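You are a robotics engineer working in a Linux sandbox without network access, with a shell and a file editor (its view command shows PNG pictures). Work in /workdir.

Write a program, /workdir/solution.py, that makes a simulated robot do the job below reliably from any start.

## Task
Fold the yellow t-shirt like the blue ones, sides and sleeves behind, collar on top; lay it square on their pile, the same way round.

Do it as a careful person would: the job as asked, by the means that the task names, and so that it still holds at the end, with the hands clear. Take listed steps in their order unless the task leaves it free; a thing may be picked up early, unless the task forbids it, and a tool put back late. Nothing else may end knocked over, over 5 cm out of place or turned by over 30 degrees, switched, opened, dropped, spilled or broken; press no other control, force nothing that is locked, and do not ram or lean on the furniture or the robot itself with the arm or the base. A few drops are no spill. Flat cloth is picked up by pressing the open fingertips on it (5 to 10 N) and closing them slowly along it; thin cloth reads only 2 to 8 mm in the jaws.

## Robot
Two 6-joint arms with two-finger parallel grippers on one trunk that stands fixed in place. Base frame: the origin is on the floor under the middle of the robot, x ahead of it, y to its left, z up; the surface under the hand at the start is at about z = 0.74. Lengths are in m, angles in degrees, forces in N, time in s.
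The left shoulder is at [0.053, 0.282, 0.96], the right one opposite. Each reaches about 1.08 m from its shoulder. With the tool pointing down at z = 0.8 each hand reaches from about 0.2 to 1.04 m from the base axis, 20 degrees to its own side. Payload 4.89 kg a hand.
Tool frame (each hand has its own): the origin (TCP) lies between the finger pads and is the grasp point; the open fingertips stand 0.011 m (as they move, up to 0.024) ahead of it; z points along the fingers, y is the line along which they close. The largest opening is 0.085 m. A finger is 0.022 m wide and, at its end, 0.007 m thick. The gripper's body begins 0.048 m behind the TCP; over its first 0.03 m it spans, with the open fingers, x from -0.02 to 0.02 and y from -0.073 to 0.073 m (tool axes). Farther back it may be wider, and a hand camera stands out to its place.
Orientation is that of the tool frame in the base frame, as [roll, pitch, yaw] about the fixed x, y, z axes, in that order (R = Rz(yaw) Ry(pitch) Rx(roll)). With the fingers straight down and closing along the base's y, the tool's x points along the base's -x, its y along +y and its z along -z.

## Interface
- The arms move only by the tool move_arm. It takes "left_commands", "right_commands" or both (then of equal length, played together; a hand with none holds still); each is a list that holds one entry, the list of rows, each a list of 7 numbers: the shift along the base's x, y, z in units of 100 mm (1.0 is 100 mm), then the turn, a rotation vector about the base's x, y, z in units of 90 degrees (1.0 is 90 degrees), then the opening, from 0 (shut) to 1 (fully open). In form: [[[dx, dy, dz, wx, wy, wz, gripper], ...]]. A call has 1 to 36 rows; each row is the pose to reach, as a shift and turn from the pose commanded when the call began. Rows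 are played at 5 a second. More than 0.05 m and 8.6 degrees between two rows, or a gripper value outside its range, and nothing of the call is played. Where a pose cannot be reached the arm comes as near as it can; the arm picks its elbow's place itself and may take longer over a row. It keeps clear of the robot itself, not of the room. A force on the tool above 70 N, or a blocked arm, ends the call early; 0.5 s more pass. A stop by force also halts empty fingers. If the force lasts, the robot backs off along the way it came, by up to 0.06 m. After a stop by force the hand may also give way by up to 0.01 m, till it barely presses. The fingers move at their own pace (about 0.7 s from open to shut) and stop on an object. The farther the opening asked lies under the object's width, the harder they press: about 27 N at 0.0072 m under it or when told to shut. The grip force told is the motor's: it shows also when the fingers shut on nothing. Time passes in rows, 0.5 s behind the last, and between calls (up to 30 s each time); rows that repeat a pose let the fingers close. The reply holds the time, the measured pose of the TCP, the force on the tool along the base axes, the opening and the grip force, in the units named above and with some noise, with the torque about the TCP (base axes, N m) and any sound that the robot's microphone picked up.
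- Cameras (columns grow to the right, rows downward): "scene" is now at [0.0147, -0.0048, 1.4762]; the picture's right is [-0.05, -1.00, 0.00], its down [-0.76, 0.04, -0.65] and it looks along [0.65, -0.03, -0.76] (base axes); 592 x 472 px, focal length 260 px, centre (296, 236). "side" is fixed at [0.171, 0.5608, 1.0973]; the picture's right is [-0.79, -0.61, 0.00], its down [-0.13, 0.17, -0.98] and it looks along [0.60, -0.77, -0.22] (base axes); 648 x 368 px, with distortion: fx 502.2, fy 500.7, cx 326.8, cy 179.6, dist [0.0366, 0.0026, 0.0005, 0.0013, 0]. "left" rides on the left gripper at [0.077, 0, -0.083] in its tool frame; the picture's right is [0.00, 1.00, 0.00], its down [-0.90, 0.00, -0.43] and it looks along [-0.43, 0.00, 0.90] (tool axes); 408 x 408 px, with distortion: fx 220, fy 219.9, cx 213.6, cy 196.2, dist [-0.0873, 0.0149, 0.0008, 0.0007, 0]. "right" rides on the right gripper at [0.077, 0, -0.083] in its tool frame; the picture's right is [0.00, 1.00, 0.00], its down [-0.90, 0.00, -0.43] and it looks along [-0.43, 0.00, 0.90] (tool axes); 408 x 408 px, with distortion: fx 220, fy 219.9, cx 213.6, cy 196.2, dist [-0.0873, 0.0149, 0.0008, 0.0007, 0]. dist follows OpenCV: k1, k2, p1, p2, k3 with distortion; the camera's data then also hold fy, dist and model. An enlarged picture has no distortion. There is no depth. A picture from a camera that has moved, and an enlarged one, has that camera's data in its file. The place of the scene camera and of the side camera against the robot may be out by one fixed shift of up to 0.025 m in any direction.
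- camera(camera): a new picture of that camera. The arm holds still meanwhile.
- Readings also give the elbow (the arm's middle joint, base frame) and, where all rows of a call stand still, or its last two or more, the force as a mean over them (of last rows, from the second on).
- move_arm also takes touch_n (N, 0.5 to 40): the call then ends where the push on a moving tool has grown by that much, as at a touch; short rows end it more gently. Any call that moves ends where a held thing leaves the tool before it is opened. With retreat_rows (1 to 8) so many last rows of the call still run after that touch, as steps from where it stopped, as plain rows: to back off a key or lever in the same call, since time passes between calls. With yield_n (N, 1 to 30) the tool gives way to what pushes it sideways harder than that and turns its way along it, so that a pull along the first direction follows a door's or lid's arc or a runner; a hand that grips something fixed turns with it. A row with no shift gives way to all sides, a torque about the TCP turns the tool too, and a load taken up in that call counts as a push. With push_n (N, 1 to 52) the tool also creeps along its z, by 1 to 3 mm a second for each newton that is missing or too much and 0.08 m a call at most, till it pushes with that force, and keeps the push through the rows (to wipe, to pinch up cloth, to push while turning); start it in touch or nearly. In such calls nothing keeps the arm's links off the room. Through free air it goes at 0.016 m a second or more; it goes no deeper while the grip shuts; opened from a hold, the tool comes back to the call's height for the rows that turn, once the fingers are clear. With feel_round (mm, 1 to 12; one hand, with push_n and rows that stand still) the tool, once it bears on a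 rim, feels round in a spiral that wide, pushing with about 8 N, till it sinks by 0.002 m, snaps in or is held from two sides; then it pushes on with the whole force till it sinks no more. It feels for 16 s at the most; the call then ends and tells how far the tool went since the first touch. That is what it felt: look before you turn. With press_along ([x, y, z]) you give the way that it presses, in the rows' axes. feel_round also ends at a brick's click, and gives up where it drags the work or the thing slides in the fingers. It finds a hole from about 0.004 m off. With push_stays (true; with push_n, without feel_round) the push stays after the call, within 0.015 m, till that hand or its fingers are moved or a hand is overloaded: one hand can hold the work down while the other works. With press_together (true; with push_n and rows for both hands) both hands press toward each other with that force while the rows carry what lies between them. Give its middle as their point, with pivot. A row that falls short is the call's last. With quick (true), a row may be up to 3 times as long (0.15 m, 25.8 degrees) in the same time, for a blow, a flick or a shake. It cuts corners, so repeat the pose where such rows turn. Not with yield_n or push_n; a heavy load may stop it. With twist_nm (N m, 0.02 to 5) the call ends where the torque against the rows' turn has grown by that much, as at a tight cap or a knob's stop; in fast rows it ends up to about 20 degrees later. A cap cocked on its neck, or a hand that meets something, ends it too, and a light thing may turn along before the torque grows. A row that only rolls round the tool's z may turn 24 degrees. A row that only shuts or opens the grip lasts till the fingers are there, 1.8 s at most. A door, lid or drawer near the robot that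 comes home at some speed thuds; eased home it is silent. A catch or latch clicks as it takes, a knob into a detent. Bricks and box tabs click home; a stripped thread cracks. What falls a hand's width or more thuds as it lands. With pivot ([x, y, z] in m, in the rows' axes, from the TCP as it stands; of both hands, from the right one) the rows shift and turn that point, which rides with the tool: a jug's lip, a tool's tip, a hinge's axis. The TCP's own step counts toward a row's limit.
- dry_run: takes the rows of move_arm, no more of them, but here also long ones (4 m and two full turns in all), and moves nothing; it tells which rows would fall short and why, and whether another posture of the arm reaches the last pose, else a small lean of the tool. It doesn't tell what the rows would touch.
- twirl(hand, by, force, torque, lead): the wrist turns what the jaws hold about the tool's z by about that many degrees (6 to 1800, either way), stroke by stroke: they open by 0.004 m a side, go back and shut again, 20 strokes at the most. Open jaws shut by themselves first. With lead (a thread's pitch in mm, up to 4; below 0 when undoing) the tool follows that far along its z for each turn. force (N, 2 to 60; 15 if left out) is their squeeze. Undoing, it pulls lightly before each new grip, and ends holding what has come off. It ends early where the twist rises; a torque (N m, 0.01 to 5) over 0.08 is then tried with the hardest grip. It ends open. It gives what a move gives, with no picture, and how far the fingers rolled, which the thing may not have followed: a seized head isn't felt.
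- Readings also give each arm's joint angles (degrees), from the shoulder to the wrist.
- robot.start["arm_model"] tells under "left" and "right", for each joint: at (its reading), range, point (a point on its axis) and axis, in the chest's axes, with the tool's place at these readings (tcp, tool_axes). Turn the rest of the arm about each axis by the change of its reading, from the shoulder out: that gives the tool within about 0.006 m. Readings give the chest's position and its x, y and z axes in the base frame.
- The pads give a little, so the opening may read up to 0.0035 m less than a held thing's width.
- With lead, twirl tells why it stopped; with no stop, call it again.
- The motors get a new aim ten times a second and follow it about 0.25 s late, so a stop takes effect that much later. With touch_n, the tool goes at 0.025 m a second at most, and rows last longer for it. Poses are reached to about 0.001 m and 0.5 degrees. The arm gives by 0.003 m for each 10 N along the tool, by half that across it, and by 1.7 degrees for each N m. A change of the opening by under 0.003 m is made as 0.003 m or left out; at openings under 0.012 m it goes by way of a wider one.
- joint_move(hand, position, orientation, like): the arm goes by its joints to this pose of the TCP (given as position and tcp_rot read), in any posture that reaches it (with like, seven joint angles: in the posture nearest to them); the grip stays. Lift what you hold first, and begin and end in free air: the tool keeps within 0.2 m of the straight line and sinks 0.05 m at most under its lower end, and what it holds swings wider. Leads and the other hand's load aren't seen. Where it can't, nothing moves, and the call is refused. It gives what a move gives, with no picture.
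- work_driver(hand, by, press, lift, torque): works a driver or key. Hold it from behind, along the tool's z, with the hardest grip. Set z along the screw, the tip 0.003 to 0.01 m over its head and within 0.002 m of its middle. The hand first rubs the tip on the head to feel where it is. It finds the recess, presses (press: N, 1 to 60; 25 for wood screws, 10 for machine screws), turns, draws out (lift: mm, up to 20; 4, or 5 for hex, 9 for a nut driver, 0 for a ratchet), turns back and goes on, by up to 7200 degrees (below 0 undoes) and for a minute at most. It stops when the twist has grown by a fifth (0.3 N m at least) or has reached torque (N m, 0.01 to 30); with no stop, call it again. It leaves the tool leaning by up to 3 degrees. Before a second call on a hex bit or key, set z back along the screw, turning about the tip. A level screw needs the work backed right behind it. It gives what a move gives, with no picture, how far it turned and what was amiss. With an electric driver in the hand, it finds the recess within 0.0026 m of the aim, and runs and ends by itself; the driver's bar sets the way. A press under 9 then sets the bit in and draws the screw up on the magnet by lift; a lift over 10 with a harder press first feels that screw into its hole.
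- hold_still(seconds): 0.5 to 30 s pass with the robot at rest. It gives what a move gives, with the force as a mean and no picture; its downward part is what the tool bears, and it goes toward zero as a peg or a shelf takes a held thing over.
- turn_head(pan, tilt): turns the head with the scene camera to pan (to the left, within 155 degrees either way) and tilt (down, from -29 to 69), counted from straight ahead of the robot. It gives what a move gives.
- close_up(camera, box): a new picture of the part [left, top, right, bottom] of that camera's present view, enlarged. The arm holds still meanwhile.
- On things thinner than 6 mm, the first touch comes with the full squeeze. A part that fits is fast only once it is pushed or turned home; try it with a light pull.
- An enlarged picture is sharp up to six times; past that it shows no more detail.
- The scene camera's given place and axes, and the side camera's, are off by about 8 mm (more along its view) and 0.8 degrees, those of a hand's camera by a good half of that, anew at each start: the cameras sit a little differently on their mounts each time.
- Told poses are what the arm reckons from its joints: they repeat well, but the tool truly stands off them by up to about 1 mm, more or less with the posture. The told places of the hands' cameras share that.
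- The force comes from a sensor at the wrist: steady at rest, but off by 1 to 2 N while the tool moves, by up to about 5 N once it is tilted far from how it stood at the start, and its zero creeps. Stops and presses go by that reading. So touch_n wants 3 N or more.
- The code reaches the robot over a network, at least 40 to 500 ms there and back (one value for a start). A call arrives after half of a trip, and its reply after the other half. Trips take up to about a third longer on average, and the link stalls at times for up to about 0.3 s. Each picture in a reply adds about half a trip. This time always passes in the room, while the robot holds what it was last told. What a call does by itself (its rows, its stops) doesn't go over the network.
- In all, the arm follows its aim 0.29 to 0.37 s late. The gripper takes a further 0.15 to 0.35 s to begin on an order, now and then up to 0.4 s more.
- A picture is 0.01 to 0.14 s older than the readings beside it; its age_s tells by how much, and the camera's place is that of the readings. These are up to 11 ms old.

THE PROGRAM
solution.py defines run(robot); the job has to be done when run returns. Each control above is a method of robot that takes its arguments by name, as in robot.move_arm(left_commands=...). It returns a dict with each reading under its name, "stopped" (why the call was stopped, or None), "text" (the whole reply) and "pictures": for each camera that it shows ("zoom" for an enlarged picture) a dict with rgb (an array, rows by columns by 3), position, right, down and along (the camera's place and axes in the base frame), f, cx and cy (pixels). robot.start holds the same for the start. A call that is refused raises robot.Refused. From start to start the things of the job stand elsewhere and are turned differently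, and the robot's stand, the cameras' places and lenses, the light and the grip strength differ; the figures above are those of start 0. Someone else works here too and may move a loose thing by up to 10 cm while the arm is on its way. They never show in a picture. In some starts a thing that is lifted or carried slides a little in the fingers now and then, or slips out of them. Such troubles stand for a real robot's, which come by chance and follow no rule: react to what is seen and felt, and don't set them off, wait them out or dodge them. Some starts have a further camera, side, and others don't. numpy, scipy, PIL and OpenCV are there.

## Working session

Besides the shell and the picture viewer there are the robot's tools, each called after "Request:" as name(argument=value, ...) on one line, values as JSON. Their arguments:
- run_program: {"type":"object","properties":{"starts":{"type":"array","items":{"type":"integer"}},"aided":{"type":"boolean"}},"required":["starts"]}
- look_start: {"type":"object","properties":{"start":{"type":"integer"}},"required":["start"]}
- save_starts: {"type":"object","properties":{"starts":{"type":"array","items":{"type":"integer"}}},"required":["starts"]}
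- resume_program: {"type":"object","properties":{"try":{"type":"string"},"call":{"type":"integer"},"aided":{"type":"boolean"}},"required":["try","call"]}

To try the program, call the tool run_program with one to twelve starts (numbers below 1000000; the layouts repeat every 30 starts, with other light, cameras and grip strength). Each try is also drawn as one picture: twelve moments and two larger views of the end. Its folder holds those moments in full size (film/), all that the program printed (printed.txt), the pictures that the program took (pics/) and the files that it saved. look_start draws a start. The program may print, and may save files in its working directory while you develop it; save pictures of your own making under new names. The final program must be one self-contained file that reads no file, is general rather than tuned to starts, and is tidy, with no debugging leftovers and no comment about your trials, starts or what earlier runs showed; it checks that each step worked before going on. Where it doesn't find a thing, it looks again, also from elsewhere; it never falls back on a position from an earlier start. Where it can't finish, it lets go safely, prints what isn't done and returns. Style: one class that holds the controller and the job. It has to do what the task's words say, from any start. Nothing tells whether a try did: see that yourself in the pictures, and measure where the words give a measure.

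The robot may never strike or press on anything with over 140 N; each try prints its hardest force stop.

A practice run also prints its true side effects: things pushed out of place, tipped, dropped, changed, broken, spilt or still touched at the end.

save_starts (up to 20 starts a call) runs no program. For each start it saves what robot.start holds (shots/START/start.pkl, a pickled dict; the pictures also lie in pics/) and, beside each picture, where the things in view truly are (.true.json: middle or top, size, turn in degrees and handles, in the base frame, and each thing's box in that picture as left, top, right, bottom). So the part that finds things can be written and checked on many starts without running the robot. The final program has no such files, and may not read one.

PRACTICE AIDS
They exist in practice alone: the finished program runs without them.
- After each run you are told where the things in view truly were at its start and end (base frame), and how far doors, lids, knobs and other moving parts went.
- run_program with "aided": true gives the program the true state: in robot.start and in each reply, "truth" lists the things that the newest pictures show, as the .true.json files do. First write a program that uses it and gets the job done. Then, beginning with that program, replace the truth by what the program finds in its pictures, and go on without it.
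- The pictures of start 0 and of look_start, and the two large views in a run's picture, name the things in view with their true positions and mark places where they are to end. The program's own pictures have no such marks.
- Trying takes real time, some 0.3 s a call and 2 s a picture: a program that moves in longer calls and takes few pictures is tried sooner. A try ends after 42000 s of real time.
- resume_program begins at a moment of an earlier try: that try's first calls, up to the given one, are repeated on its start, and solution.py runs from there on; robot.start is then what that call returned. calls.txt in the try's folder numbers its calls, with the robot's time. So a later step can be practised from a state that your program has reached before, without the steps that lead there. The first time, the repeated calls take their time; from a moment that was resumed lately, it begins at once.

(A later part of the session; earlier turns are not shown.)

View /workdir/dev/m.png

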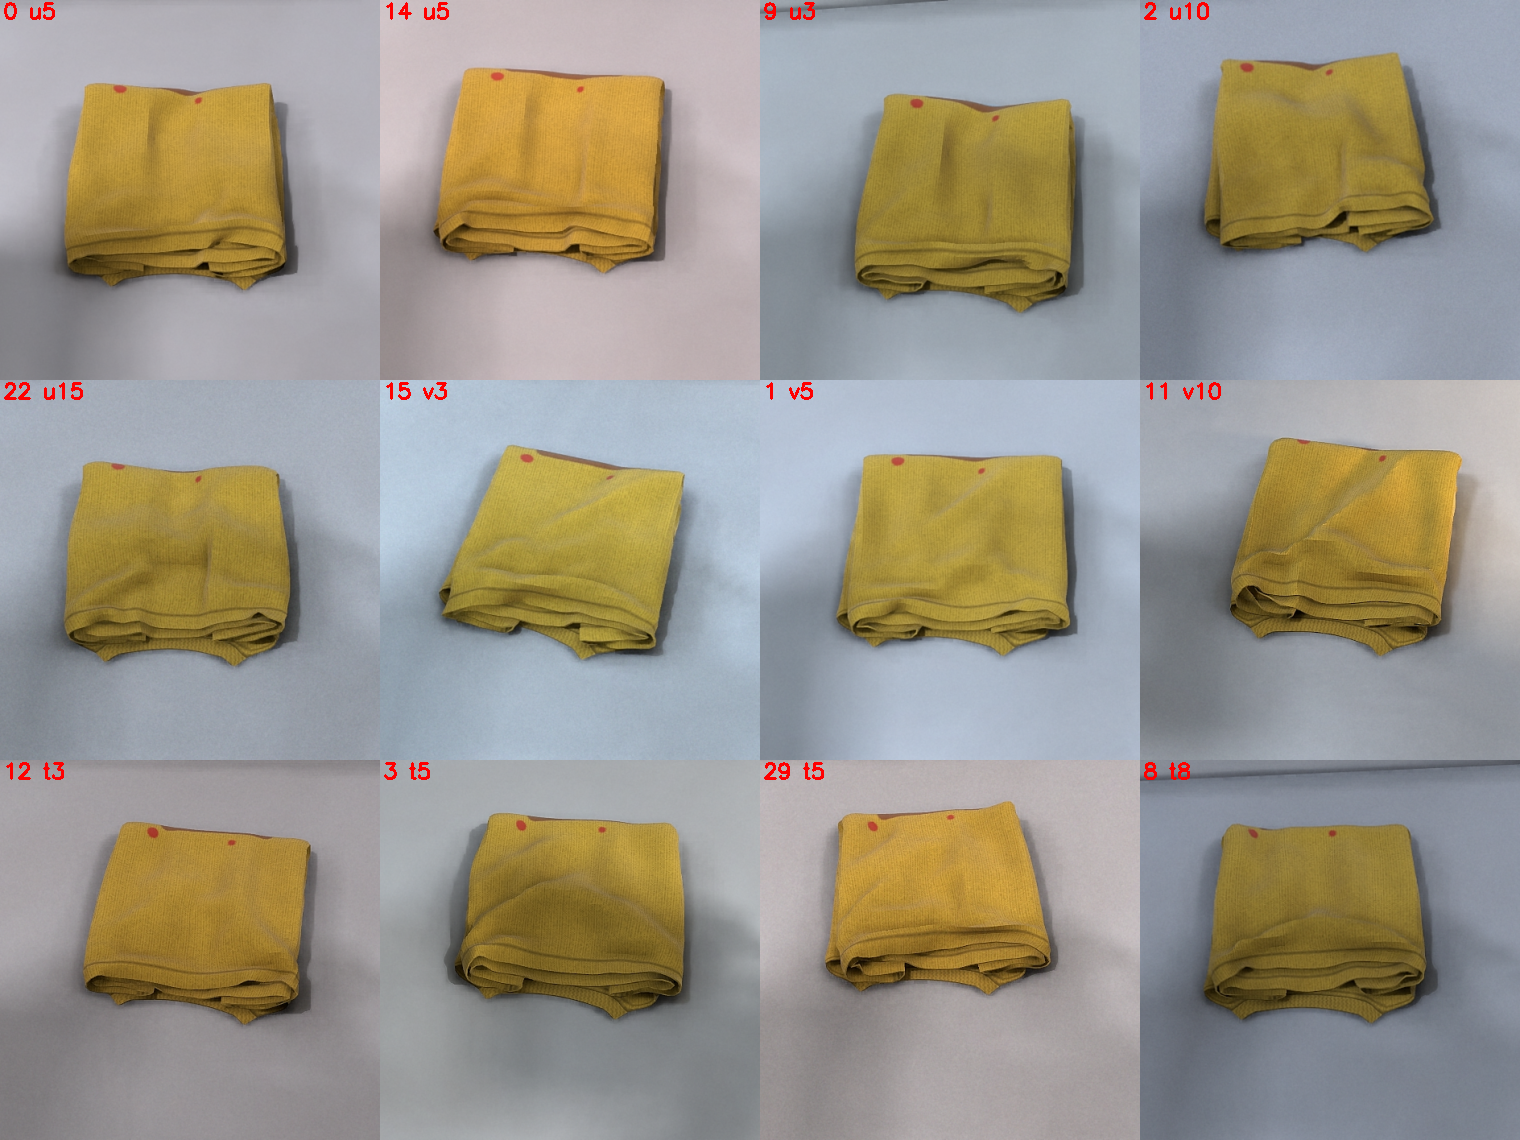

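```bash
cd /workdir; ls; ls dev; wc -l dev/main.py; cat dev/main.py
```

```text
dev
pics
runs
shots
solution.py
start0
all.png
build.sh
caps.py
crop.py
e1.py
e2.py
e3.py
e4.py
e5.py
e6.py
e7.py
ev1.py
ev2.py
fake.py
fake2.py
hooks.py
kin.py
kin_inline.py
lay.py
lib.py
look2.py
m.png
m1.png
m2.png
main.py
main_012.py
main_014.py
mont.py
pic.py
prim.py
sheet.py
sum.py
t3.py
var.py
718 dev/main.py
"""Fold the yellow t-shirt like the blue ones and lay it on their pile.

The shirt lies face down. Both sides are folded onto its back and the hem is brought up to the collar. The packet is
turned round on the table, picked up by its fold and laid over onto the pile, so that the collar comes out on top.
"""
from itertools import permutations, product
from types import SimpleNamespace

import cv2
import numpy as np
from scipy.optimize import least_squares
from scipy.spatial import cKDTree
from scipy.spatial.distance import cdist
from scipy.spatial.transform import Rotation

AHEAD, LEFT, UP = np.eye(3)
DOWN = np.diag([-1.0, 1.0, -1.0])   # tool axes with the fingers down and the camera toward the robot
HANDS = {'left': 1, 'right': -1}
TABLE = 0.74
TIP = 0.024                         # shut fingertips ahead of the TCP
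JAWS = 0.085
ROWS = 36
TRIES = 4


def unit(vector):
    return vector / np.linalg.norm(vector)


def turn(axis, degrees):
    return Rotation.from_rotvec(unit(axis) * np.radians(degrees)).as_matrix()


def heading(direction):
    return np.degrees(np.arctan2(direction[1], direction[0]))


def at_height(point, z):
    return np.array([point[0], point[1], z])


class ShirtFolder:
    """Controller and job.

    A pose is (fingertip point, tool axes, opening in m), a path is a list of poses, and a grip is the pose for a
    pinch with the outward direction of the edge to be pinched. An outline is an array of points in the base frame.
    """

    HEM_ALLOWANCE = 0.003           # a fold's loop takes up cloth, so its hinge lies this far outside its edge
    SLEEVE_ALLOWANCE = 0.010
    HALF_ALLOWANCE = 0.010
    CUFF = 0.55                     # where the cuff is pinched, from its lower to its upper corner
    SIDE_TILT = 30
    OVERSHOOT = 0.01
    HANG_PITCH = 40
    LEAN = 7
    TURN_LAG = 12

    def __init__(self, robot):
        self.robot = robot
        self.state = robot.start
        self.arms = robot.start['arm_model']
        self.scene = robot.start['pictures']['scene']
        self.errors = {'scene': np.zeros(6), 'right': np.zeros(6)}
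        self.opening = {hand: JAWS for hand in HANDS}
        tip, axes, _ = self.pose('right')
        self.lens = (np.array(robot.start['pictures']['right']['position']) - tip) @ axes
        self.shirt = self.packet = self.pile = None

    # ---------------------------------------------------------------- moving

    def pose(self, hand):
        axes = Rotation.from_euler('xyz', self.state[hand + '_tcp_rot'], degrees=True).as_matrix()
        return np.array(self.state[hand + '_position']) + TIP * axes[:, 2], axes, self.opening[hand]

    def commands(self, paths):
        commands = {}
        for hand, path in paths.items():
            tip0, axes0, _ = self.pose(hand)
            commands[hand + '_commands'] = [[
                [*(10 * (tip - tip0 - TIP * (axes - axes0)[:, 2])).tolist(),
                 *(Rotation.from_matrix(axes @ axes0.T).as_rotvec() / (np.pi / 2)).tolist(),
                 float(opening / JAWS)] for tip, axes, opening in path]]
        return commands

    def play(self, paths, **options):
        """Play paths of equal length; tell whether the hands got to their ends."""
        for first in range(0, max(map(len, paths.values())), ROWS):
            part = {hand: path[first:first + ROWS] for hand, path in paths.items()}
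            self.state = self.robot.move_arm(**self.commands(part), **options)
            if self.state['stopped'] or any('out of reach' in key for key in self.state):
                self.opening.update({hand: min(JAWS, max(0, self.state[hand + '_grip_width']))
                                     for hand, path in part.items() if path[0][2] or path[-1][2]})
                return False
            self.opening.update({hand: path[-1][2] for hand, path in part.items()})
        return True

    def go(self, goals, rows=1):
        """Move straight to the goal poses. Turns are reckoned from DOWN, which keeps the wrists off their ends."""
        ends = {hand: [np.array([*tip, *Rotation.from_matrix(axes @ DOWN).as_rotvec(), opening])
                       for tip, axes, opening in (self.pose(hand), goal)] for hand, goal in goals.items()}
        for start, end in ends.values():
            rows = max(rows, int(np.linalg.norm((end - start)[:3]) / 0.044) + 1,
                       int(np.degrees(np.linalg.norm((end - start)[3:6])) / 8) + 1)
        return self.play({hand: [(row[:3], Rotation.from_rotvec(row[3:6]).as_matrix() @ DOWN, row[6])
                                 for row in np.linspace(start, end, rows + 1)[1:]]
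                          for hand, (start, end) in ends.items()})

    def aside(self, hand, place):
        """A pose high up beside a place, out of the way of the other hand and of the scene camera."""
        side = HANDS[hand]
        return np.array([0.52, side * max(side * place[1] + 0.36, 0.3), TABLE + 0.2]), DOWN, self.opening[hand]

    def park(self, place):
        self.go({hand: self.aside(hand, place) for hand in HANDS})

    def posture(self, hand, tip, axes):
        """The arm at a pose: how far it is from being stretched out, and points along its upper arm and its wrist."""
        arm = self.arms[hand]
        points, across, pointing = np.array(arm['point']), np.array(arm['axis'][1]), np.array(arm['tool_axes'][2])
        base = points[0] + self.state['chest position']
        upper, fore = np.linalg.norm(np.cross(points[[3, 4]] - points[[1, 3]], across), axis=1)
        wrist = tip - base - axes[:, 2] * (TIP + (arm['tcp'] - points[5]) @ pointing)
        offset = np.clip((points[5] - points[0]) @ across / np.linalg.norm(wrist[:2]), -1, 1)
        normal = turn(UP, heading(wrist) - np.degrees(np.arcsin(offset)))[:, 1]
        joint = wrist - unit(np.cross(axes[:, 2], normal)) * np.linalg.norm(np.cross(points[6] - points[5], pointing))
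        reach = joint - normal * (joint @ normal)
        span = np.linalg.norm(reach)
        rise = np.arccos(np.clip((upper ** 2 + span ** 2 - fore ** 2) / (2 * upper * span), -1, 1))
        shoulder = base + normal * ((points[1] - points[0]) @ across)
        elbow = shoulder + turn(normal, -np.degrees(rise)) @ reach * upper / span
        return SimpleNamespace(slack=upper + fore - span, upper=np.linspace(shoulder, elbow, 15),
                               wrist=base + np.linspace(joint, wrist, 5))

    def roomy(self, poses):
        """Whether the arms reach these poses with something to spare and keep well away from each other."""
        arms = [self.posture(hand, tip, axes) for hand, (tip, axes, _) in poses.items()]
        return (all(0.008 < arm.slack < 0.65 for arm in arms)
                and all(cdist(one.wrist, other.upper).min() > 0.125 and cdist(one.wrist, other.wrist).min() > 0.11
                        for one, other in permutations(arms, 2)))

    def feasible(self, grips, paths):
        """Whether the hands can come down to their grips, follow their paths and let go."""
        whole = {hand: [(tip + 0.06 * UP, axes, 0), (tip, axes, 0)] + paths[hand] + self.release(paths[hand][-1])
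                 for hand, ((tip, axes, _), _) in grips.items()}
        if not all(self.roomy(dict(zip(whole, poses))) for poses in list(zip(*whole.values()))[::-1]):
            return False
        step = max(map(len, whole.values())) // (ROWS - 3) + 1
        thinned = {hand: path[:2] + path[2:-1:step] + path[-1:] for hand, path in whole.items()}
        return 'every row is in reach' in self.robot.dry_run(**self.commands(thinned))['text']

    # ---------------------------------------------------------------- seeing

    def camera(self, name, picture, error=None):
        """Place, axes, lens matrix and distortion of a picture's camera, corrected for how it sits on its mount."""
        error = self.errors[name] if error is None else error
        axes = np.column_stack([picture['right'], picture['down'], picture['along']])
        lens = np.array([[picture['f'], 0, picture['cx']], [0, picture.get('fy', picture['f']), picture['cy']],
                         [0, 0, 1]], float)
        return (picture['position'] + axes @ error[:3], axes @ Rotation.from_rotvec(error[3:]).as_matrix(), lens,
                np.array(picture.get('dist', np.zeros(5)), float))

    def ground(self, name, picture, pixels, z, error=None):
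        """The points at height z that the pixels show."""
        place, axes, lens, distortion = self.camera(name, picture, error)
        flat = cv2.undistortPoints(pixels.reshape(-1, 1, 2), lens, distortion).reshape(-1, 2)
        rays = np.column_stack([flat, np.ones(len(flat))]) @ axes.T
        return place + rays * ((z - place[2]) / np.minimum(rays[:, 2:], -0.05))

    @staticmethod
    def contour(picture, colour):
        """The pixels round the main patch of the yellow or the blue cloth, or None."""
        logs = np.log(cv2.GaussianBlur(picture['rgb'], (3, 3), 0) + 10.0)
        tint = logs[..., :2] - logs[..., 1:]
        grey = (np.abs(tint).max(axis=2) < 0.15) & (logs[..., 1] > np.log(80))
        if grey.any():
            tint -= np.median(tint[grey], axis=0)
        strength = tint @ {'yellow': (-1.6, 1.6), 'blue': (1.0, -3.3)}[colour]
        mask = cv2.morphologyEx(np.uint8(strength > 0.55), cv2.MORPH_OPEN, np.ones((3, 3), np.uint8))
        count, labels = cv2.connectedComponents(mask)
        cores = np.bincount(labels[(strength > 0.75) & (mask > 0)], minlength=count)
        if cores.max() < 300:
            return None
        patch = cv2.dilate(np.uint8(labels == cores.argmax()), np.ones((3, 3), np.uint8)) & (strength > 0.25)
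        contours, _ = cv2.findContours(patch, cv2.RETR_EXTERNAL, cv2.CHAIN_APPROX_NONE)
        return cv2.blur(max(contours, key=len).reshape(-1, 2).astype(float), (1, 3)) + 0.5

    @staticmethod
    def unhidden(picture, pixels):
        """Which pixels of a contour lie neither at the picture's border nor at a finger."""
        hidden = np.uint8(picture['rgb'].max(axis=2) < 45)
        hidden = cv2.morphologyEx(hidden, cv2.MORPH_OPEN, np.ones((7, 7), np.uint8))
        hidden[[0, -1]] = hidden[:, [0, -1]] = 1
        return cv2.dilate(hidden, np.ones((9, 9), np.uint8))[pixels[:, 1].astype(int), pixels[:, 0].astype(int)] == 0

    @staticmethod
    def middle(outline):
        return (outline.min(axis=0) + outline.max(axis=0)) / 2

    def zoom(self, place, size):
        """An enlarged scene picture of so wide a field round a place."""
        origin, axes, lens, _ = self.camera('scene', self.scene)
        seen = lens @ ((place - origin) @ axes)
        frame = np.array(self.scene['rgb'].shape[1::-1])
        half = frame / 2 * min(1, size * lens[0, 0] / seen[2] / frame[0])
        centre = np.clip(seen[:2] / seen[2], half, frame - half)
        box = [int(edge) for edge in (*(centre - half), *(centre + half))]
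        return self.robot.close_up(camera='scene', box=box)['pictures']['zoom']

    def peer(self, place, yaw=90):
        """A picture from the right hand's camera, held straight above a place or as near to that as it gets."""
        axes = turn(UP, yaw) @ DOWN @ turn(LEFT, 10)
        tip = at_height(place, TABLE + 0.39) - axes @ self.lens
        while self.posture('right', tip, axes).slack < 0.02:
            tip += 0.01 * unit(self.aside('right', 0 * UP)[0] - tip)
        self.go({'left': self.aside('left', tip), 'right': (tip, axes, JAWS)})
        self.state = self.robot.hold_still(seconds=0.5)
        return self.robot.camera(camera='right')['pictures']['right']

    def find(self, colour):
        """The rough place of the shirt or the pile: by the scene camera, else from above."""
        for spot in (None, None, (0.6, 0.0), (0.6, -0.35), (0.6, 0.25)):
            name = 'right' if spot else 'scene'
            picture = self.peer(spot) if spot else self.robot.camera(camera='scene')['pictures']['scene']
            pixels = self.contour(picture, colour)
            if pixels is not None:
                place = self.middle(self.ground(name, picture, pixels, TABLE))
                if 0.25 < place[0] < 1.1 and abs(place[1]) < 0.8:
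                    return place
            if not spot:
                self.park(0 * UP)
        raise RuntimeError(f'no {colour} shirt is to be seen')

    def from_ahead(self, place):
        """The yellow shirt's outline on the table, with the scene picture and the pixels that it comes from."""
        for _ in range(TRIES):
            self.park(place)
            picture = self.zoom(place, 0.85)
            pixels = self.contour(picture, 'yellow')
            if pixels is not None and self.unhidden(picture, pixels).mean() > 0.98:
                return self.ground('scene', picture, pixels, TABLE + 0.002), picture, pixels
            place = self.find('yellow')
        raise RuntimeError('the yellow shirt cannot be seen whole')

    def from_above(self, colour, place, z):
        """The outline of something folded, whose edges lie at about height z."""
        for attempt in range(TRIES):
            picture = self.peer(place)
            pixels = self.contour(picture, colour)
            if pixels is None:
                place = self.find(colour)
                continue
            outline = self.ground('right', picture, pixels, z)
            off = np.linalg.norm((self.middle(outline) - place)[:2])
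            if off < 0.04 and (self.unhidden(picture, pixels).mean() > 0.95 or attempt):
                return outline
            place = self.middle(outline)
        raise RuntimeError(f'the {colour} shirt cannot be seen whole')

    def moved(self, colour, outline, top):
        """Whether the scene camera shows that cloth outside the space over its outline, up to height top."""
        picture = self.zoom(self.middle(outline), 0.85)
        pixels = self.contour(picture, colour)
        if pixels is None:
            return False
        polygon = np.float32(outline[:, :2])
        if colour == 'blue' or top > TABLE + 0.02:
            polygon = cv2.convexHull(polygon)
        inside = [[cv2.pointPolygonTest(polygon, (float(x), float(y)), True)
                   for x, y, _ in self.ground('scene', picture, pixels[::4], z)] for z in np.linspace(TABLE, top, 5)]
        return np.mean(np.max(inside, axis=0) < -0.009) > 0.08

    def calibrate(self):
        """Find how the two cameras sit on their mounts, from views of the flat shirt that have to agree."""
        for _ in range(TRIES):
            outline, picture, pixels = self.from_ahead(self.find('yellow'))
            views = []
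            for yaw, shift in ((-90, (-0.02, 0.06, 0)), (0, (-0.08, 0, 0)), (90, (-0.12, 0.04, 0)),
                               (90, (0.02, -0.12, 0))):
< truncated lines 322-492 >
...t) + land * t))
            path.append((tip, turn(LEFT, -pitch * late) @ turn(np.cross(out, UP), tilt * late) @ axes, 0))
        return path + path[-1:]

    def progress(self, paths):
        """The row of the paths at which the hands are now."""
        return int(np.argmin(sum(np.linalg.norm([tip for tip, _, _ in path] - self.pose(hand)[0], axis=1)
                                 for hand, path in paths.items())))

    def carry(self, paths):
        """Follow the paths with the cloth in hand. After a slip or a stop, what is still held is laid back."""
        starts = {hand: self.pose(hand) for hand in paths}
        if self.play(paths) and all(map(self.holding, paths)):
            return True
        if any(map(self.holding, paths)):
            row = self.progress(paths)
            self.go({hand: path[row] for hand, path in paths.items()})
            self.play({hand: path[row::-1] + [starts[hand]] for hand, path in paths.items()})
        return False

    # ---------------------------------------------------------------- the job

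    def survey(self):
        """Measure the pile, by sight and by a light touch on its top, and then the shirt."""
        self.calibrate()
        for _ in range(TRIES):
            self.measure_pile(self.find('blue'), TABLE + 0.04)
            tip, axes = at_height(self.pile.centre, TABLE + 0.11), self.pose('right')[1] @ turn(LEFT, -10)
            self.go({'right': (tip, axes, 0)})
            self.play({'right': [(tip - 0.003 * row * UP, axes, 0) for row in range(1, ROWS + 1)]}, touch_n=3)
            top = self.pose('right')[0][2]
            self.go({'right': (tip, axes, 0)})
            if top > TABLE + 0.008:
                self.measure_pile(self.pile.centre, top)
                return self.measure_shirt(self.from_ahead(self.find('yellow'))[0])
        raise RuntimeError('the top of the pile cannot be felt')

    def track_shirt(self):
        """Look at the shirt and, until it is a strip, follow its frame by the side that is folded last."""
        shirt = self.shirt
        axis = turn(UP, shirt.yaw)[:, 0]
        outline = self.from_ahead(shirt.origin + axis * shirt.length / 2)[0]
        strip = self.oblong(outline, axis)
        if strip.span < self.pile.width + 0.06:
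            shirt.origin, shirt.yaw = strip.centre - strip.axis * shirt.length / 2, heading(strip.axis)
        else:
            origin, yaw, misfit = self.align(shirt.shape[shirt.shape[:, 1] > -0.05], outline, shirt.origin, shirt.yaw)
            if misfit < 0.004:
                shirt.origin, shirt.yaw = origin, yaw
        return outline

    def fold_side(self, side):
        """Fold one side with its sleeve onto the back: one hand at the hem's corner, the other at the cuff."""
        shirt, half = self.shirt, self.pile.width / 2
        far, near = ('left', 'right') if side > 0 else ('right', 'left')
        hem = np.array([0, side * (half + self.HEM_ALLOWANCE), 0])
        line = np.array([shirt.cuffs[side][0], side * (half + self.SLEEVE_ALLOWANCE), 0]) - hem
        for _ in range(TRIES):
            outline = self.track_shirt()
            frame = turn(UP, shirt.yaw)
            hinge, out = shirt.origin + frame @ hem, frame @ unit(np.cross(UP, line)) * side
            if np.max((outline - hinge) @ out) < 0.025:
                return
            edges = {near: np.array([0.027, side * shirt.width / 2, 0]), far: shirt.cuffs[side]}
            edges = {hand: shirt.origin + frame @ edge for hand, edge in edges.items()}
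            grips = {hand: self.grip(edge, out, -AHEAD) for hand, edge in edges.items()
                     if np.linalg.norm(outline - edge, axis=1).min() < 0.015}
            if not grips:
                break

            def paths(starts, drag, pitch):
                return {hand: self.arc(starts[hand], axes, out, hinge, drag, 14, 0.8, 0.0135 + 0.0015 * side,
                                       self.SIDE_TILT, pitch) for hand, ((_, axes, _), _) in grips.items()}

            ways = sorted(product(np.arange(0, 0.15, 0.01), (0, 8, 16)), key=lambda way: way[0] / 0.01 + way[1] / 8)
            way = self.choose(grips, paths, ways)
            if self.pinch(grips, outline, 0.004 if side < 0 else 0.01):
                if self.carry(paths({hand: self.pose(hand)[0] for hand in grips}, *way)):
                    shirt.origin = shirt.origin + out * way[0]
                self.let_go(grips)
        raise RuntimeError(f'the {far} side of the shirt did not fold')

    def choose(self, grips, paths, ways):
        """The first of the ways (further arguments of paths) that the arms can follow from their grips."""
        starts = {hand: self.shut(grip) for hand, grip in grips.items()}
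        for way in ways:
            if self.feasible(grips, paths(starts, *way)):
                return way
        raise RuntimeError('the arms cannot reach far enough')

    def fold_half(self):
        """Bring the hem up to the collar, after drawing the shirt as near as the arms need it."""
        axis = turn(UP, self.shirt.yaw)[:, 0]
        place = self.shirt.origin + axis * self.shirt.length / 2
        for _ in range(TRIES):
            self.measure_packet(place, axis)
            strip = self.packet
            place, axis = strip.centre, strip.axis
            if strip.length < self.pile.length + 0.025:
                return
            if strip.length < self.shirt.length - 0.04:
                break
            grips = {hand: self.grip(self.edge(strip, -axis, -side * (strip.width / 2 - 0.026)), -axis,
                                     side * strip.across, lean=4) for hand, side in HANDS.items()}
            hinge = place + axis * (strip.length / 2 - self.pile.length - self.HALF_ALLOWANCE)

            def paths(starts, drag):
                return {hand: self.arc(starts[hand], axes, -axis, hinge, drag, 18, 0.7, 0.022, 30)
                        for hand, ((_, axes, _), _) in grips.items()}

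            corners = {hand: hinge + axis * self.pile.length + side * strip.across * strip.width / 2
                       for hand, side in HANDS.items()}
            drag, = self.choose(grips, paths, (
                [drag] for drag in np.arange(0, 0.3, 0.01)
                if all(self.posture(hand, corners[hand] - axis * drag, DOWN).slack > 0.125 for hand in HANDS)))
            if self.pinch(grips, strip.outline, 0.025):
                if self.carry(paths({hand: self.pose(hand)[0] for hand in grips}, drag)):
                    place = hinge + axis * (self.pile.length / 2 - drag)
                self.let_go(grips)
        raise RuntimeError('the shirt did not fold in half')

    def turn_packet(self):
        """Spin the packet on the table under two fingertips, until its fold points the way of the pile's collars."""
        for _ in range(TRIES):
            packet = self.packet
            angle = (heading(self.pile.axis) - heading(-packet.axis) + 90) % 360 - 90
            if abs(angle) < 20:
                return
            angle += np.sign(angle) * self.TURN_LAG
            axes = turn(UP, heading(packet.axis)) @ DOWN
            axes = min((turn(UP, quarter) @ axes for quarter in (-90, 90)),
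                       key=lambda axes: Rotation.from_matrix(turn(UP, angle / 2) @ axes @ DOWN).magnitude())
            axis = packet.axis
            if (self.press({'right': (packet.centre - 0.02 * axis, axes, JAWS)}, 0.006, 5)
                    and not self.moved('yellow', packet.outline, TABLE + 0.045)):
                arm = self.pose('right')[0] - packet.centre
                for spins in np.split(np.linspace(0, angle, 29)[1:], 2):
                    z = self.pose('right')[0][2]
                    self.play({'right': [(at_height(packet.centre + turn(UP, spin) @ arm, z), turn(UP, spin) @ axes,
                                          JAWS) for spin in spins]}, push_n=5)
                axis = turn(UP, angle) @ axis
            tip, axes, _ = self.pose('right')
            self.go({'right': (tip + 0.08 * UP, axes, JAWS)}, 3)
            self.measure_packet(packet.centre, axis)
        raise RuntimeError('the folded shirt did not turn round')

    def carry_grips(self):
        """Grips near both ends of the packet's fold, with the wrists leaning away from each other."""
        packet, grips = self.packet, {}
        for hand, side in HANDS.items():
            edge = self.edge(packet, -packet.axis, side * (packet.width / 2 - 0.024))
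            (tip, axes, opening), out = self.grip(edge, -packet.axis, -side * packet.across, 0.03, 0.055, 8)
            grips[hand] = (tip, turn(out, -side * self.LEAN) @ axes, opening), out
        return grips

    def carry_paths(self, grips, starts, pitch, roll, tilt):
        """Paths that lift the packet by its fold, hang it over the pile's far edge and lay it down toward the near one.

        They come in two parts, up to the hang and from there. The tools point ahead by pitch while the packet hangs,
        and by tilt at the end, the one on the pile's side by less. The other points sideways by roll to reach across.
        """
        packet, pile = self.packet, self.pile
        out = -packet.axis
        fold = np.mean([self.edge(packet, out, side * 0.065) for side in HANDS.values()], axis=0)
        start = np.mean(list(starts.values()), axis=0)
        start -= packet.across * ((start - fold) @ packet.across)
        inset = (fold - start) @ out
        hang = packet.length - inset
        swing = (heading(pile.axis) - heading(out) + 180) % 360 - 180
        lifted = at_height(start - out * 0.7 * hang, pile.top + hang + 0.025)
        over = at_height(pile.centre + pile.axis * (packet.length / 2 + self.OVERSHOOT), lifted[2])
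        landed = over - 0.045 * UP - 0.005 * pile.axis
        end = at_height(pile.centre - pile.axis * (packet.length / 2 - inset), pile.top + 0.012)

        # Each key holds the point between the hands and how far the way over and the laying have got.
        def steps(rows):
            return np.linspace(0, 1, rows + 1)[1:]

        there = [(start + (lifted - start) * (t ** 1.5, t ** 1.5, t), 0, 0) for t in steps(12)]
        there += [(lifted + (over - lifted) * (t + np.sin(np.pi * t / 2) ** 2) / 2, t, 0)
                  for t in steps(int(np.linalg.norm(over - lifted) / 0.03) + 5)]
        down = [(over + (landed - over) * t, 1, 0) for t in steps(2)]
        down += [(landed + (end - landed) * (t, t, t ** 1.15), 1, t) for t in steps(14)]

        def pose(hand, point, gone, laid):
            (_, axes, _), _ = grips[hand]
            across = HANDS[hand] * pile.centre[1] < 0
            ahead = pitch * gone * (1 - laid) + (tilt if across else tilt - 10) * laid
            sideways = -HANDS[hand] * roll * across * gone * (1 - 0.7 * laid)
            swung = turn(UP, swing * gone)
            return (point + swung @ packet.across * ((starts[hand] - start) @ packet.across),
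                    swung @ turn(packet.across, ahead) @ turn(out, sideways) @ axes, 0)

        return [{hand: [pose(hand, *key) for key in keys] for hand in grips} for keys in (there, down)]

    def follow_pile(self):
        """Update the pile's place from the scene camera, for when it is moved while both hands are full."""
        pile = self.pile
        picture = self.zoom(pile.centre, 0.85)
        pixels = self.contour(picture, 'blue')
        eye = self.camera('scene', picture)[0]
        rim = pile.outline[::4] * (1, 1, 0) + (pile.top - 0.008) * UP
        foot = eye + (rim * (1, 1, 0) + TABLE * UP - eye) * (eye[2] - rim[0, 2]) / (eye[2] - TABLE)
        hull = cv2.convexHull(np.float32(np.vstack([rim, foot])[:, :2]))[:, 0]
        model = np.vstack([np.linspace(a, b, int(np.linalg.norm(b - a) / 0.004) + 1, endpoint=False)
                           for a, b in zip(hull, np.roll(hull, -1, axis=0))])
        model = np.column_stack([model - pile.centre[:2], np.zeros(len(model))])
        centre, yaw, misfit = self.align(model, self.ground('scene', picture, pixels, rim[0, 2]), pile.centre, 0)
        if misfit < 0.01:
            self.pile = self.oblong((pile.outline - pile.centre) @ turn(UP, yaw).T + centre, turn(UP, yaw) @ pile.axis)
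            self.pile.top = pile.top

    def stack(self):
        """Carry the packet over to the pile and lay it there, collar up."""
        for _ in range(TRIES):
            self.measure_pile(self.pile.centre, self.pile.top)
            self.turn_packet()
            packet, grips = self.packet, self.carry_grips()

            def whole(starts, *way):
                there, down = self.carry_paths(grips, starts, *way)
                return {hand: there[hand] + down[hand] for hand in grips}

            ways = sorted(product(self.HANG_PITCH + np.array([0, 15, 30, -15]), range(0, 45, 5), (40, 33, 26, 19)),
                          key=lambda way: way[1] + abs(way[0] - self.HANG_PITCH) / 4 - way[2] / 2)
            way = self.choose(grips, whole, ways)
            if self.pinch(grips, packet.outline, 0.045):
                starts = {hand: self.pose(hand)[0] for hand in grips}
                there, down = self.carry_paths(grips, starts, *way)
                if self.carry(there):
                    if self.moved('blue', self.pile.outline, self.pile.top):
                        self.follow_pile()
                        down = self.carry_paths(grips, starts, *way)[1]
                        self.go({hand: path[0] for hand, path in down.items()}, 6)
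                    if not self.play(down):
                        row = self.progress(down)
                        self.go({hand: path[row] for hand, path in down.items()})
                        self.play({hand: path[row:] for hand, path in down.items()})
                    return self.let_go(grips, 0.034)
                self.let_go(grips)
            self.measure_packet(packet.centre, packet.axis)
        raise RuntimeError('the folded shirt could not be picked up')

    def check(self):
        """Compare the shirt on top with the pile under it."""
        pile = self.pile
        shirt = self.oblong(self.from_above('yellow', pile.centre, pile.top + 0.01), pile.axis)
        off = max(np.max(shirt.outline @ out) - np.max(pile.outline @ out) for out in
                  (pile.axis, -pile.axis, pile.across, -pile.across))
        size = max(abs(shirt.length - pile.length), abs(shirt.width - pile.width))
        if max(off, size) > 0.025:
            raise RuntimeError(f'the shirt lies on the pile, but {max(off, size):.3f} m off its edges or size')

    def work(self):
        try:
            self.survey()
            self.fold_side(-1)
            self.fold_side(1)
            self.fold_half()
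            self.stack()
            self.check()
            print('The yellow shirt lies folded on the pile.')
        except (RuntimeError, self.robot.Refused) as trouble:
            print('Not done:', trouble)
        self.park(0 * UP)


def run(robot):
    ShirtFolder(robot).work()
```

```bash
cd /workdir; sed -n 318,495p dev/main.py
```

```text
        for scale in (0.01, 0.003):
            best = least_squares(gaps, best, loss='cauchy', f_scale=scale, x_scale=(0.01, 0.01, 2)).x
        return at_height(best, origin[2]), best[2], np.percentile(gaps(best), 75)

    @staticmethod
    def oblong(outline, axis):
        """Centre, axis, length and width of an oblong outline whose axis lies near the given one."""
        for _ in range(4):
            across = np.cross(UP, axis)
            u, v = outline @ axis, outline @ across
            stations = u.min() + np.ptp(u) * np.linspace(0.15, 0.85, 15)
            bands = [v[np.argsort(np.abs(u - station))[:max(8, len(u) // 40)]] for station in stations]
            left, right = np.array([band.max() for band in bands]), np.array([band.min() for band in bands])
            centre = axis * (u.min() + u.max()) / 2 + across * np.mean(left + right) / 2
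            axis = unit(axis + across * np.polyfit(stations, (left + right) / 2, 1)[0])
        return SimpleNamespace(outline=outline, centre=at_height(centre, TABLE), axis=axis, length=np.ptp(u),
                               across=np.cross(UP, axis), width=np.mean(left - right), span=np.ptp(v))

    @staticmethod
    def edge(box, out, offset):
        """The point of an oblong's end that faces out, so far to the left of its middle as seen along out."""
        across = np.cross(UP, out)
        points = box.outline - box.centre
        band = np.abs(points @ across - offset) < 0.01
        if not band.any():
            raise RuntimeError('the cloth is out of shape')
        return box.centre + across * offset + out * np.percentile(points[band & (points @ out > 0)] @ out, 70)

    def measure_shirt(self, outline):
        """Frame (middle of the hem, yaw toward the collar), shape and sizes of the shirt as it lies flat."""
        points = (outline - self.middle(outline))[::3]
        moments = cv2.moments(np.float32(points[:, :2] * 1000))
        centre = np.array([moments['m10'], moments['m01'], 0]) / moments['m00'] / 1000
        tree = cKDTree(points - centre)
        mirrors = {yaw: turn(UP, 2 * yaw) @ np.diag([1, -1, 1]) for yaw in range(-90, 90, 2)}
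        yaw = min(mirrors, key=lambda yaw: tree.query(tree.data @ mirrors[yaw].T)[0].mean())
        u, v, _ = (tree.data @ turn(UP, yaw)).T
        axis = turn(UP, yaw)[:, 0] * np.sign(u[np.abs(v).argmax()])
        u = outline @ axis
        body = self.oblong(outline[u < u.min() + 0.5 * np.ptp(u)], axis)
        origin, yaw = self.edge(body, -body.axis, 0), heading(body.axis)
        shape = (outline - origin) @ turn(UP, yaw) * (1, 1, 0)
        cuffs = {}
        for side in HANDS.values():
            sleeve = shape[side * shape[:, 1] > body.width / 2 + 0.015]
            if len(sleeve) < 20:
                raise RuntimeError('the yellow shirt does not lie spread out')
            lower, upper = sleeve[sleeve[:, 0].argmin()], sleeve[(side * sleeve[:, 1]).argmax()]
            cuffs[side] = lower + self.CUFF * (upper - lower)
        self.shirt = SimpleNamespace(origin=origin, yaw=yaw, shape=shape, cuffs=cuffs, width=body.width,
                                     length=shape[:, 0].max())

    def measure_pile(self, place, top):
        """The pile as an oblong whose axis points to the collars, told by the notch of the neck."""
        outline = self.from_above('blue', place, top - 0.008)
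        corners = cv2.boxPoints(cv2.minAreaRect(np.float32(outline[:, :2])))
        pile = self.oblong(outline, unit(at_height(max(np.diff(corners[:3], axis=0), key=np.linalg.norm), 0)))

        def notch(out):
            sides = [self.edge(pile, out, offset * pile.width) for offset in (-0.26, 0.26)]
            return (np.mean(sides, axis=0) - self.edge(pile, out, 0)) @ out

        self.pile = self.oblong(outline, max(pile.axis, -pile.axis, key=notch))
        self.pile.top = top

    def measure_packet(self, place, axis):
        self.packet = self.oblong(self.from_above('yellow', place, TABLE + 0.01), axis)

    # ---------------------------------------------------------------- handling cloth

    @staticmethod
    def grip(edge, out, camera, inset=0.025, opening=0.04, lean=3):
        """A grip across an edge: one finger on the cloth, the other, a little lower, on the table beside it."""
        along = np.cross(UP, out)
        x = along * np.sign(along @ camera)
        axes = turn(along, lean) @ np.column_stack([x, np.cross(x, UP), -UP])
        return (at_height(edge, TABLE) + out * (opening / 2 - inset), axes, opening), out

    @staticmethod
    def shut(grip):
        """Where the fingertips of a grip will be once they have closed."""
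        (tip, _, opening), out = grip
        return tip - out * (opening / 2 - 0.002) + 0.003 * UP

    @staticmethod
    def release(pose, opening=0.026):
        """A path that opens the jaws a little, draws them off the cloth and lifts them, a little more upright."""
        tip, axes, _ = pose
        upright = np.cross(axes[:, 2], -UP)
        return [(tip - axes[:, 2] * back + UP * rise, Rotation.from_rotvec(share * upright).as_matrix() @ axes, opening)
                for back, rise, share in ((0, 0, 0), (0, 0, 0), (0.007, 0.01, 0), (0.012, 0.028, 0.12),
                                          (0.012, 0.052, 0.24))]

    def let_go(self, hands, opening=0.026):
        self.play({hand: self.release(self.pose(hand), opening) for hand in hands})

    def holding(self, hand):
        return self.opening[hand] == 0 and self.state[hand + '_grip_width'] > 0.0008

    def press(self, poses, clearance, force):
        """Come down from above to a clearance over the poses and creep on until the fingertips press."""
        for height, rows in ((0.07, 1), (clearance, 3)):
            if not self.go({hand: (tip + height * UP, axes, opening)
                            for hand, (tip, axes, opening) in poses.items()}, rows):
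                return False
        for _ in range(6):
            self.play({hand: [self.pose(hand)] * 3 for hand in poses}, push_n=force)
            if min(self.state[hand + '_ft_force'][2] for hand in poses) > 2.5:
                return True
        return False

    def pinch(self, grips, outline, thickness):
        """Take hold of the cloth at the grips, unless it has been moved; the finger on the cloth stays in place."""
        if (self.press({hand: pose for hand, (pose, _) in grips.items()}, max(0.003, 0.3 * thickness), 7)
                and not self.moved('yellow', outline, TABLE + thickness)):
            self.play({hand: [(self.pose(hand)[0] - out * (opening - max(gap, 0.004)) / 2, axes, gap)
                              for gap in (*np.arange(opening - 0.006, 0.011, -0.006), 0, 0)]
                       for hand, ((_, axes, opening), out) in grips.items()}, push_n=7)
            if all(map(self.holding, grips)):
                return True
        self.let_go(grips, 0.04)
        return False

    @staticmethod
    def arc(start, axes, out, hinge, drag, rows, height, land, tilt, pitch=0):
        """A path that first drags all the cloth outward by a pinched edge, then lays that edge over a hinge line."""
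        radius = (start - hinge) @ out
        path = [(start + out * pull + UP * min(0.015, pull / 4), axes, 0)
                for pull in np.linspace(0, drag, int(np.ceil(drag / 0.03)) + 1)[1:]]
        for t in np.linspace(0, 1, rows + 1)[1:]:
            late = max(0, (t - 0.3) / 0.7)
            tip = (start + out * (radius * (np.cos(np.pi * t) - 1) + 0.004 * t + drag)
                   + UP * (height * radius * np.sin(np.pi * t) + land * t))
            path.append((tip, turn(LEFT, -pitch * late) @ turn(np.cross(out, UP), tilt * late) @ axes, 0))
        return path + path[-1:]

    def progress(self, paths):
        """The row of the paths at which the hands are now."""
        return int(np.argmin(sum(np.linalg.norm([tip for tip, _, _ in path] - self.pose(hand)[0], axis=1)
                                 for hand, path in paths.items())))

    def carry(self, paths):
        """Follow the paths with the cloth in hand. After a slip or a stop, what is still held is laid back."""
        starts = {hand: self.pose(hand) for hand in paths}
        if self.play(paths) and all(map(self.holding, paths)):
            return True
        if any(map(self.holding, paths)):
            row = self.progress(paths)
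            self.go({hand: path[row] for hand, path in paths.items()})
            self.play({hand: path[row::-1] + [starts[hand]] for hand, path in paths.items()})
        return False

    # ---------------------------------------------------------------- the job

    def survey(self):
        """Measure the pile, by sight and by a light touch on its top, and then the shirt."""
        self.calibrate()
        for _ in range(TRIES):
            self.measure_pile(self.find('blue'), TABLE + 0.04)
            tip, axes = at_height(self.pile.centre, TABLE + 0.11), self.pose('right')[1] @ turn(LEFT, -10)
            self.go({'right': (tip, axes, 0)})
            self.play({'right': [(tip - 0.003 * row * UP, axes, 0) for row in range(1, ROWS + 1)]}, touch_n=3)
            top = self.pose('right')[0][2]
            self.go({'right': (tip, axes, 0)})
            if top > TABLE + 0.008:
                self.measure_pile(self.pile.centre, top)
                return self.measure_shirt(self.from_ahead(self.find('yellow'))[0])
        raise RuntimeError('the top of the pile cannot be felt')

    def track_shirt(self):
        """Look at the shirt and, until it is a strip, follow its frame by the side that is folded last."""
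        shirt = self.shirt
        axis = turn(UP, shirt.yaw)[:, 0]
        outline = self.from_ahead(shirt.origin + axis * shirt.length / 2)[0]
        strip = self.oblong(outline, axis)
        if strip.span < self.pile.width + 0.06:
            shirt.origin, shirt.yaw = strip.centre - strip.axis * shirt.length / 2, heading(strip.axis)
        else:
```

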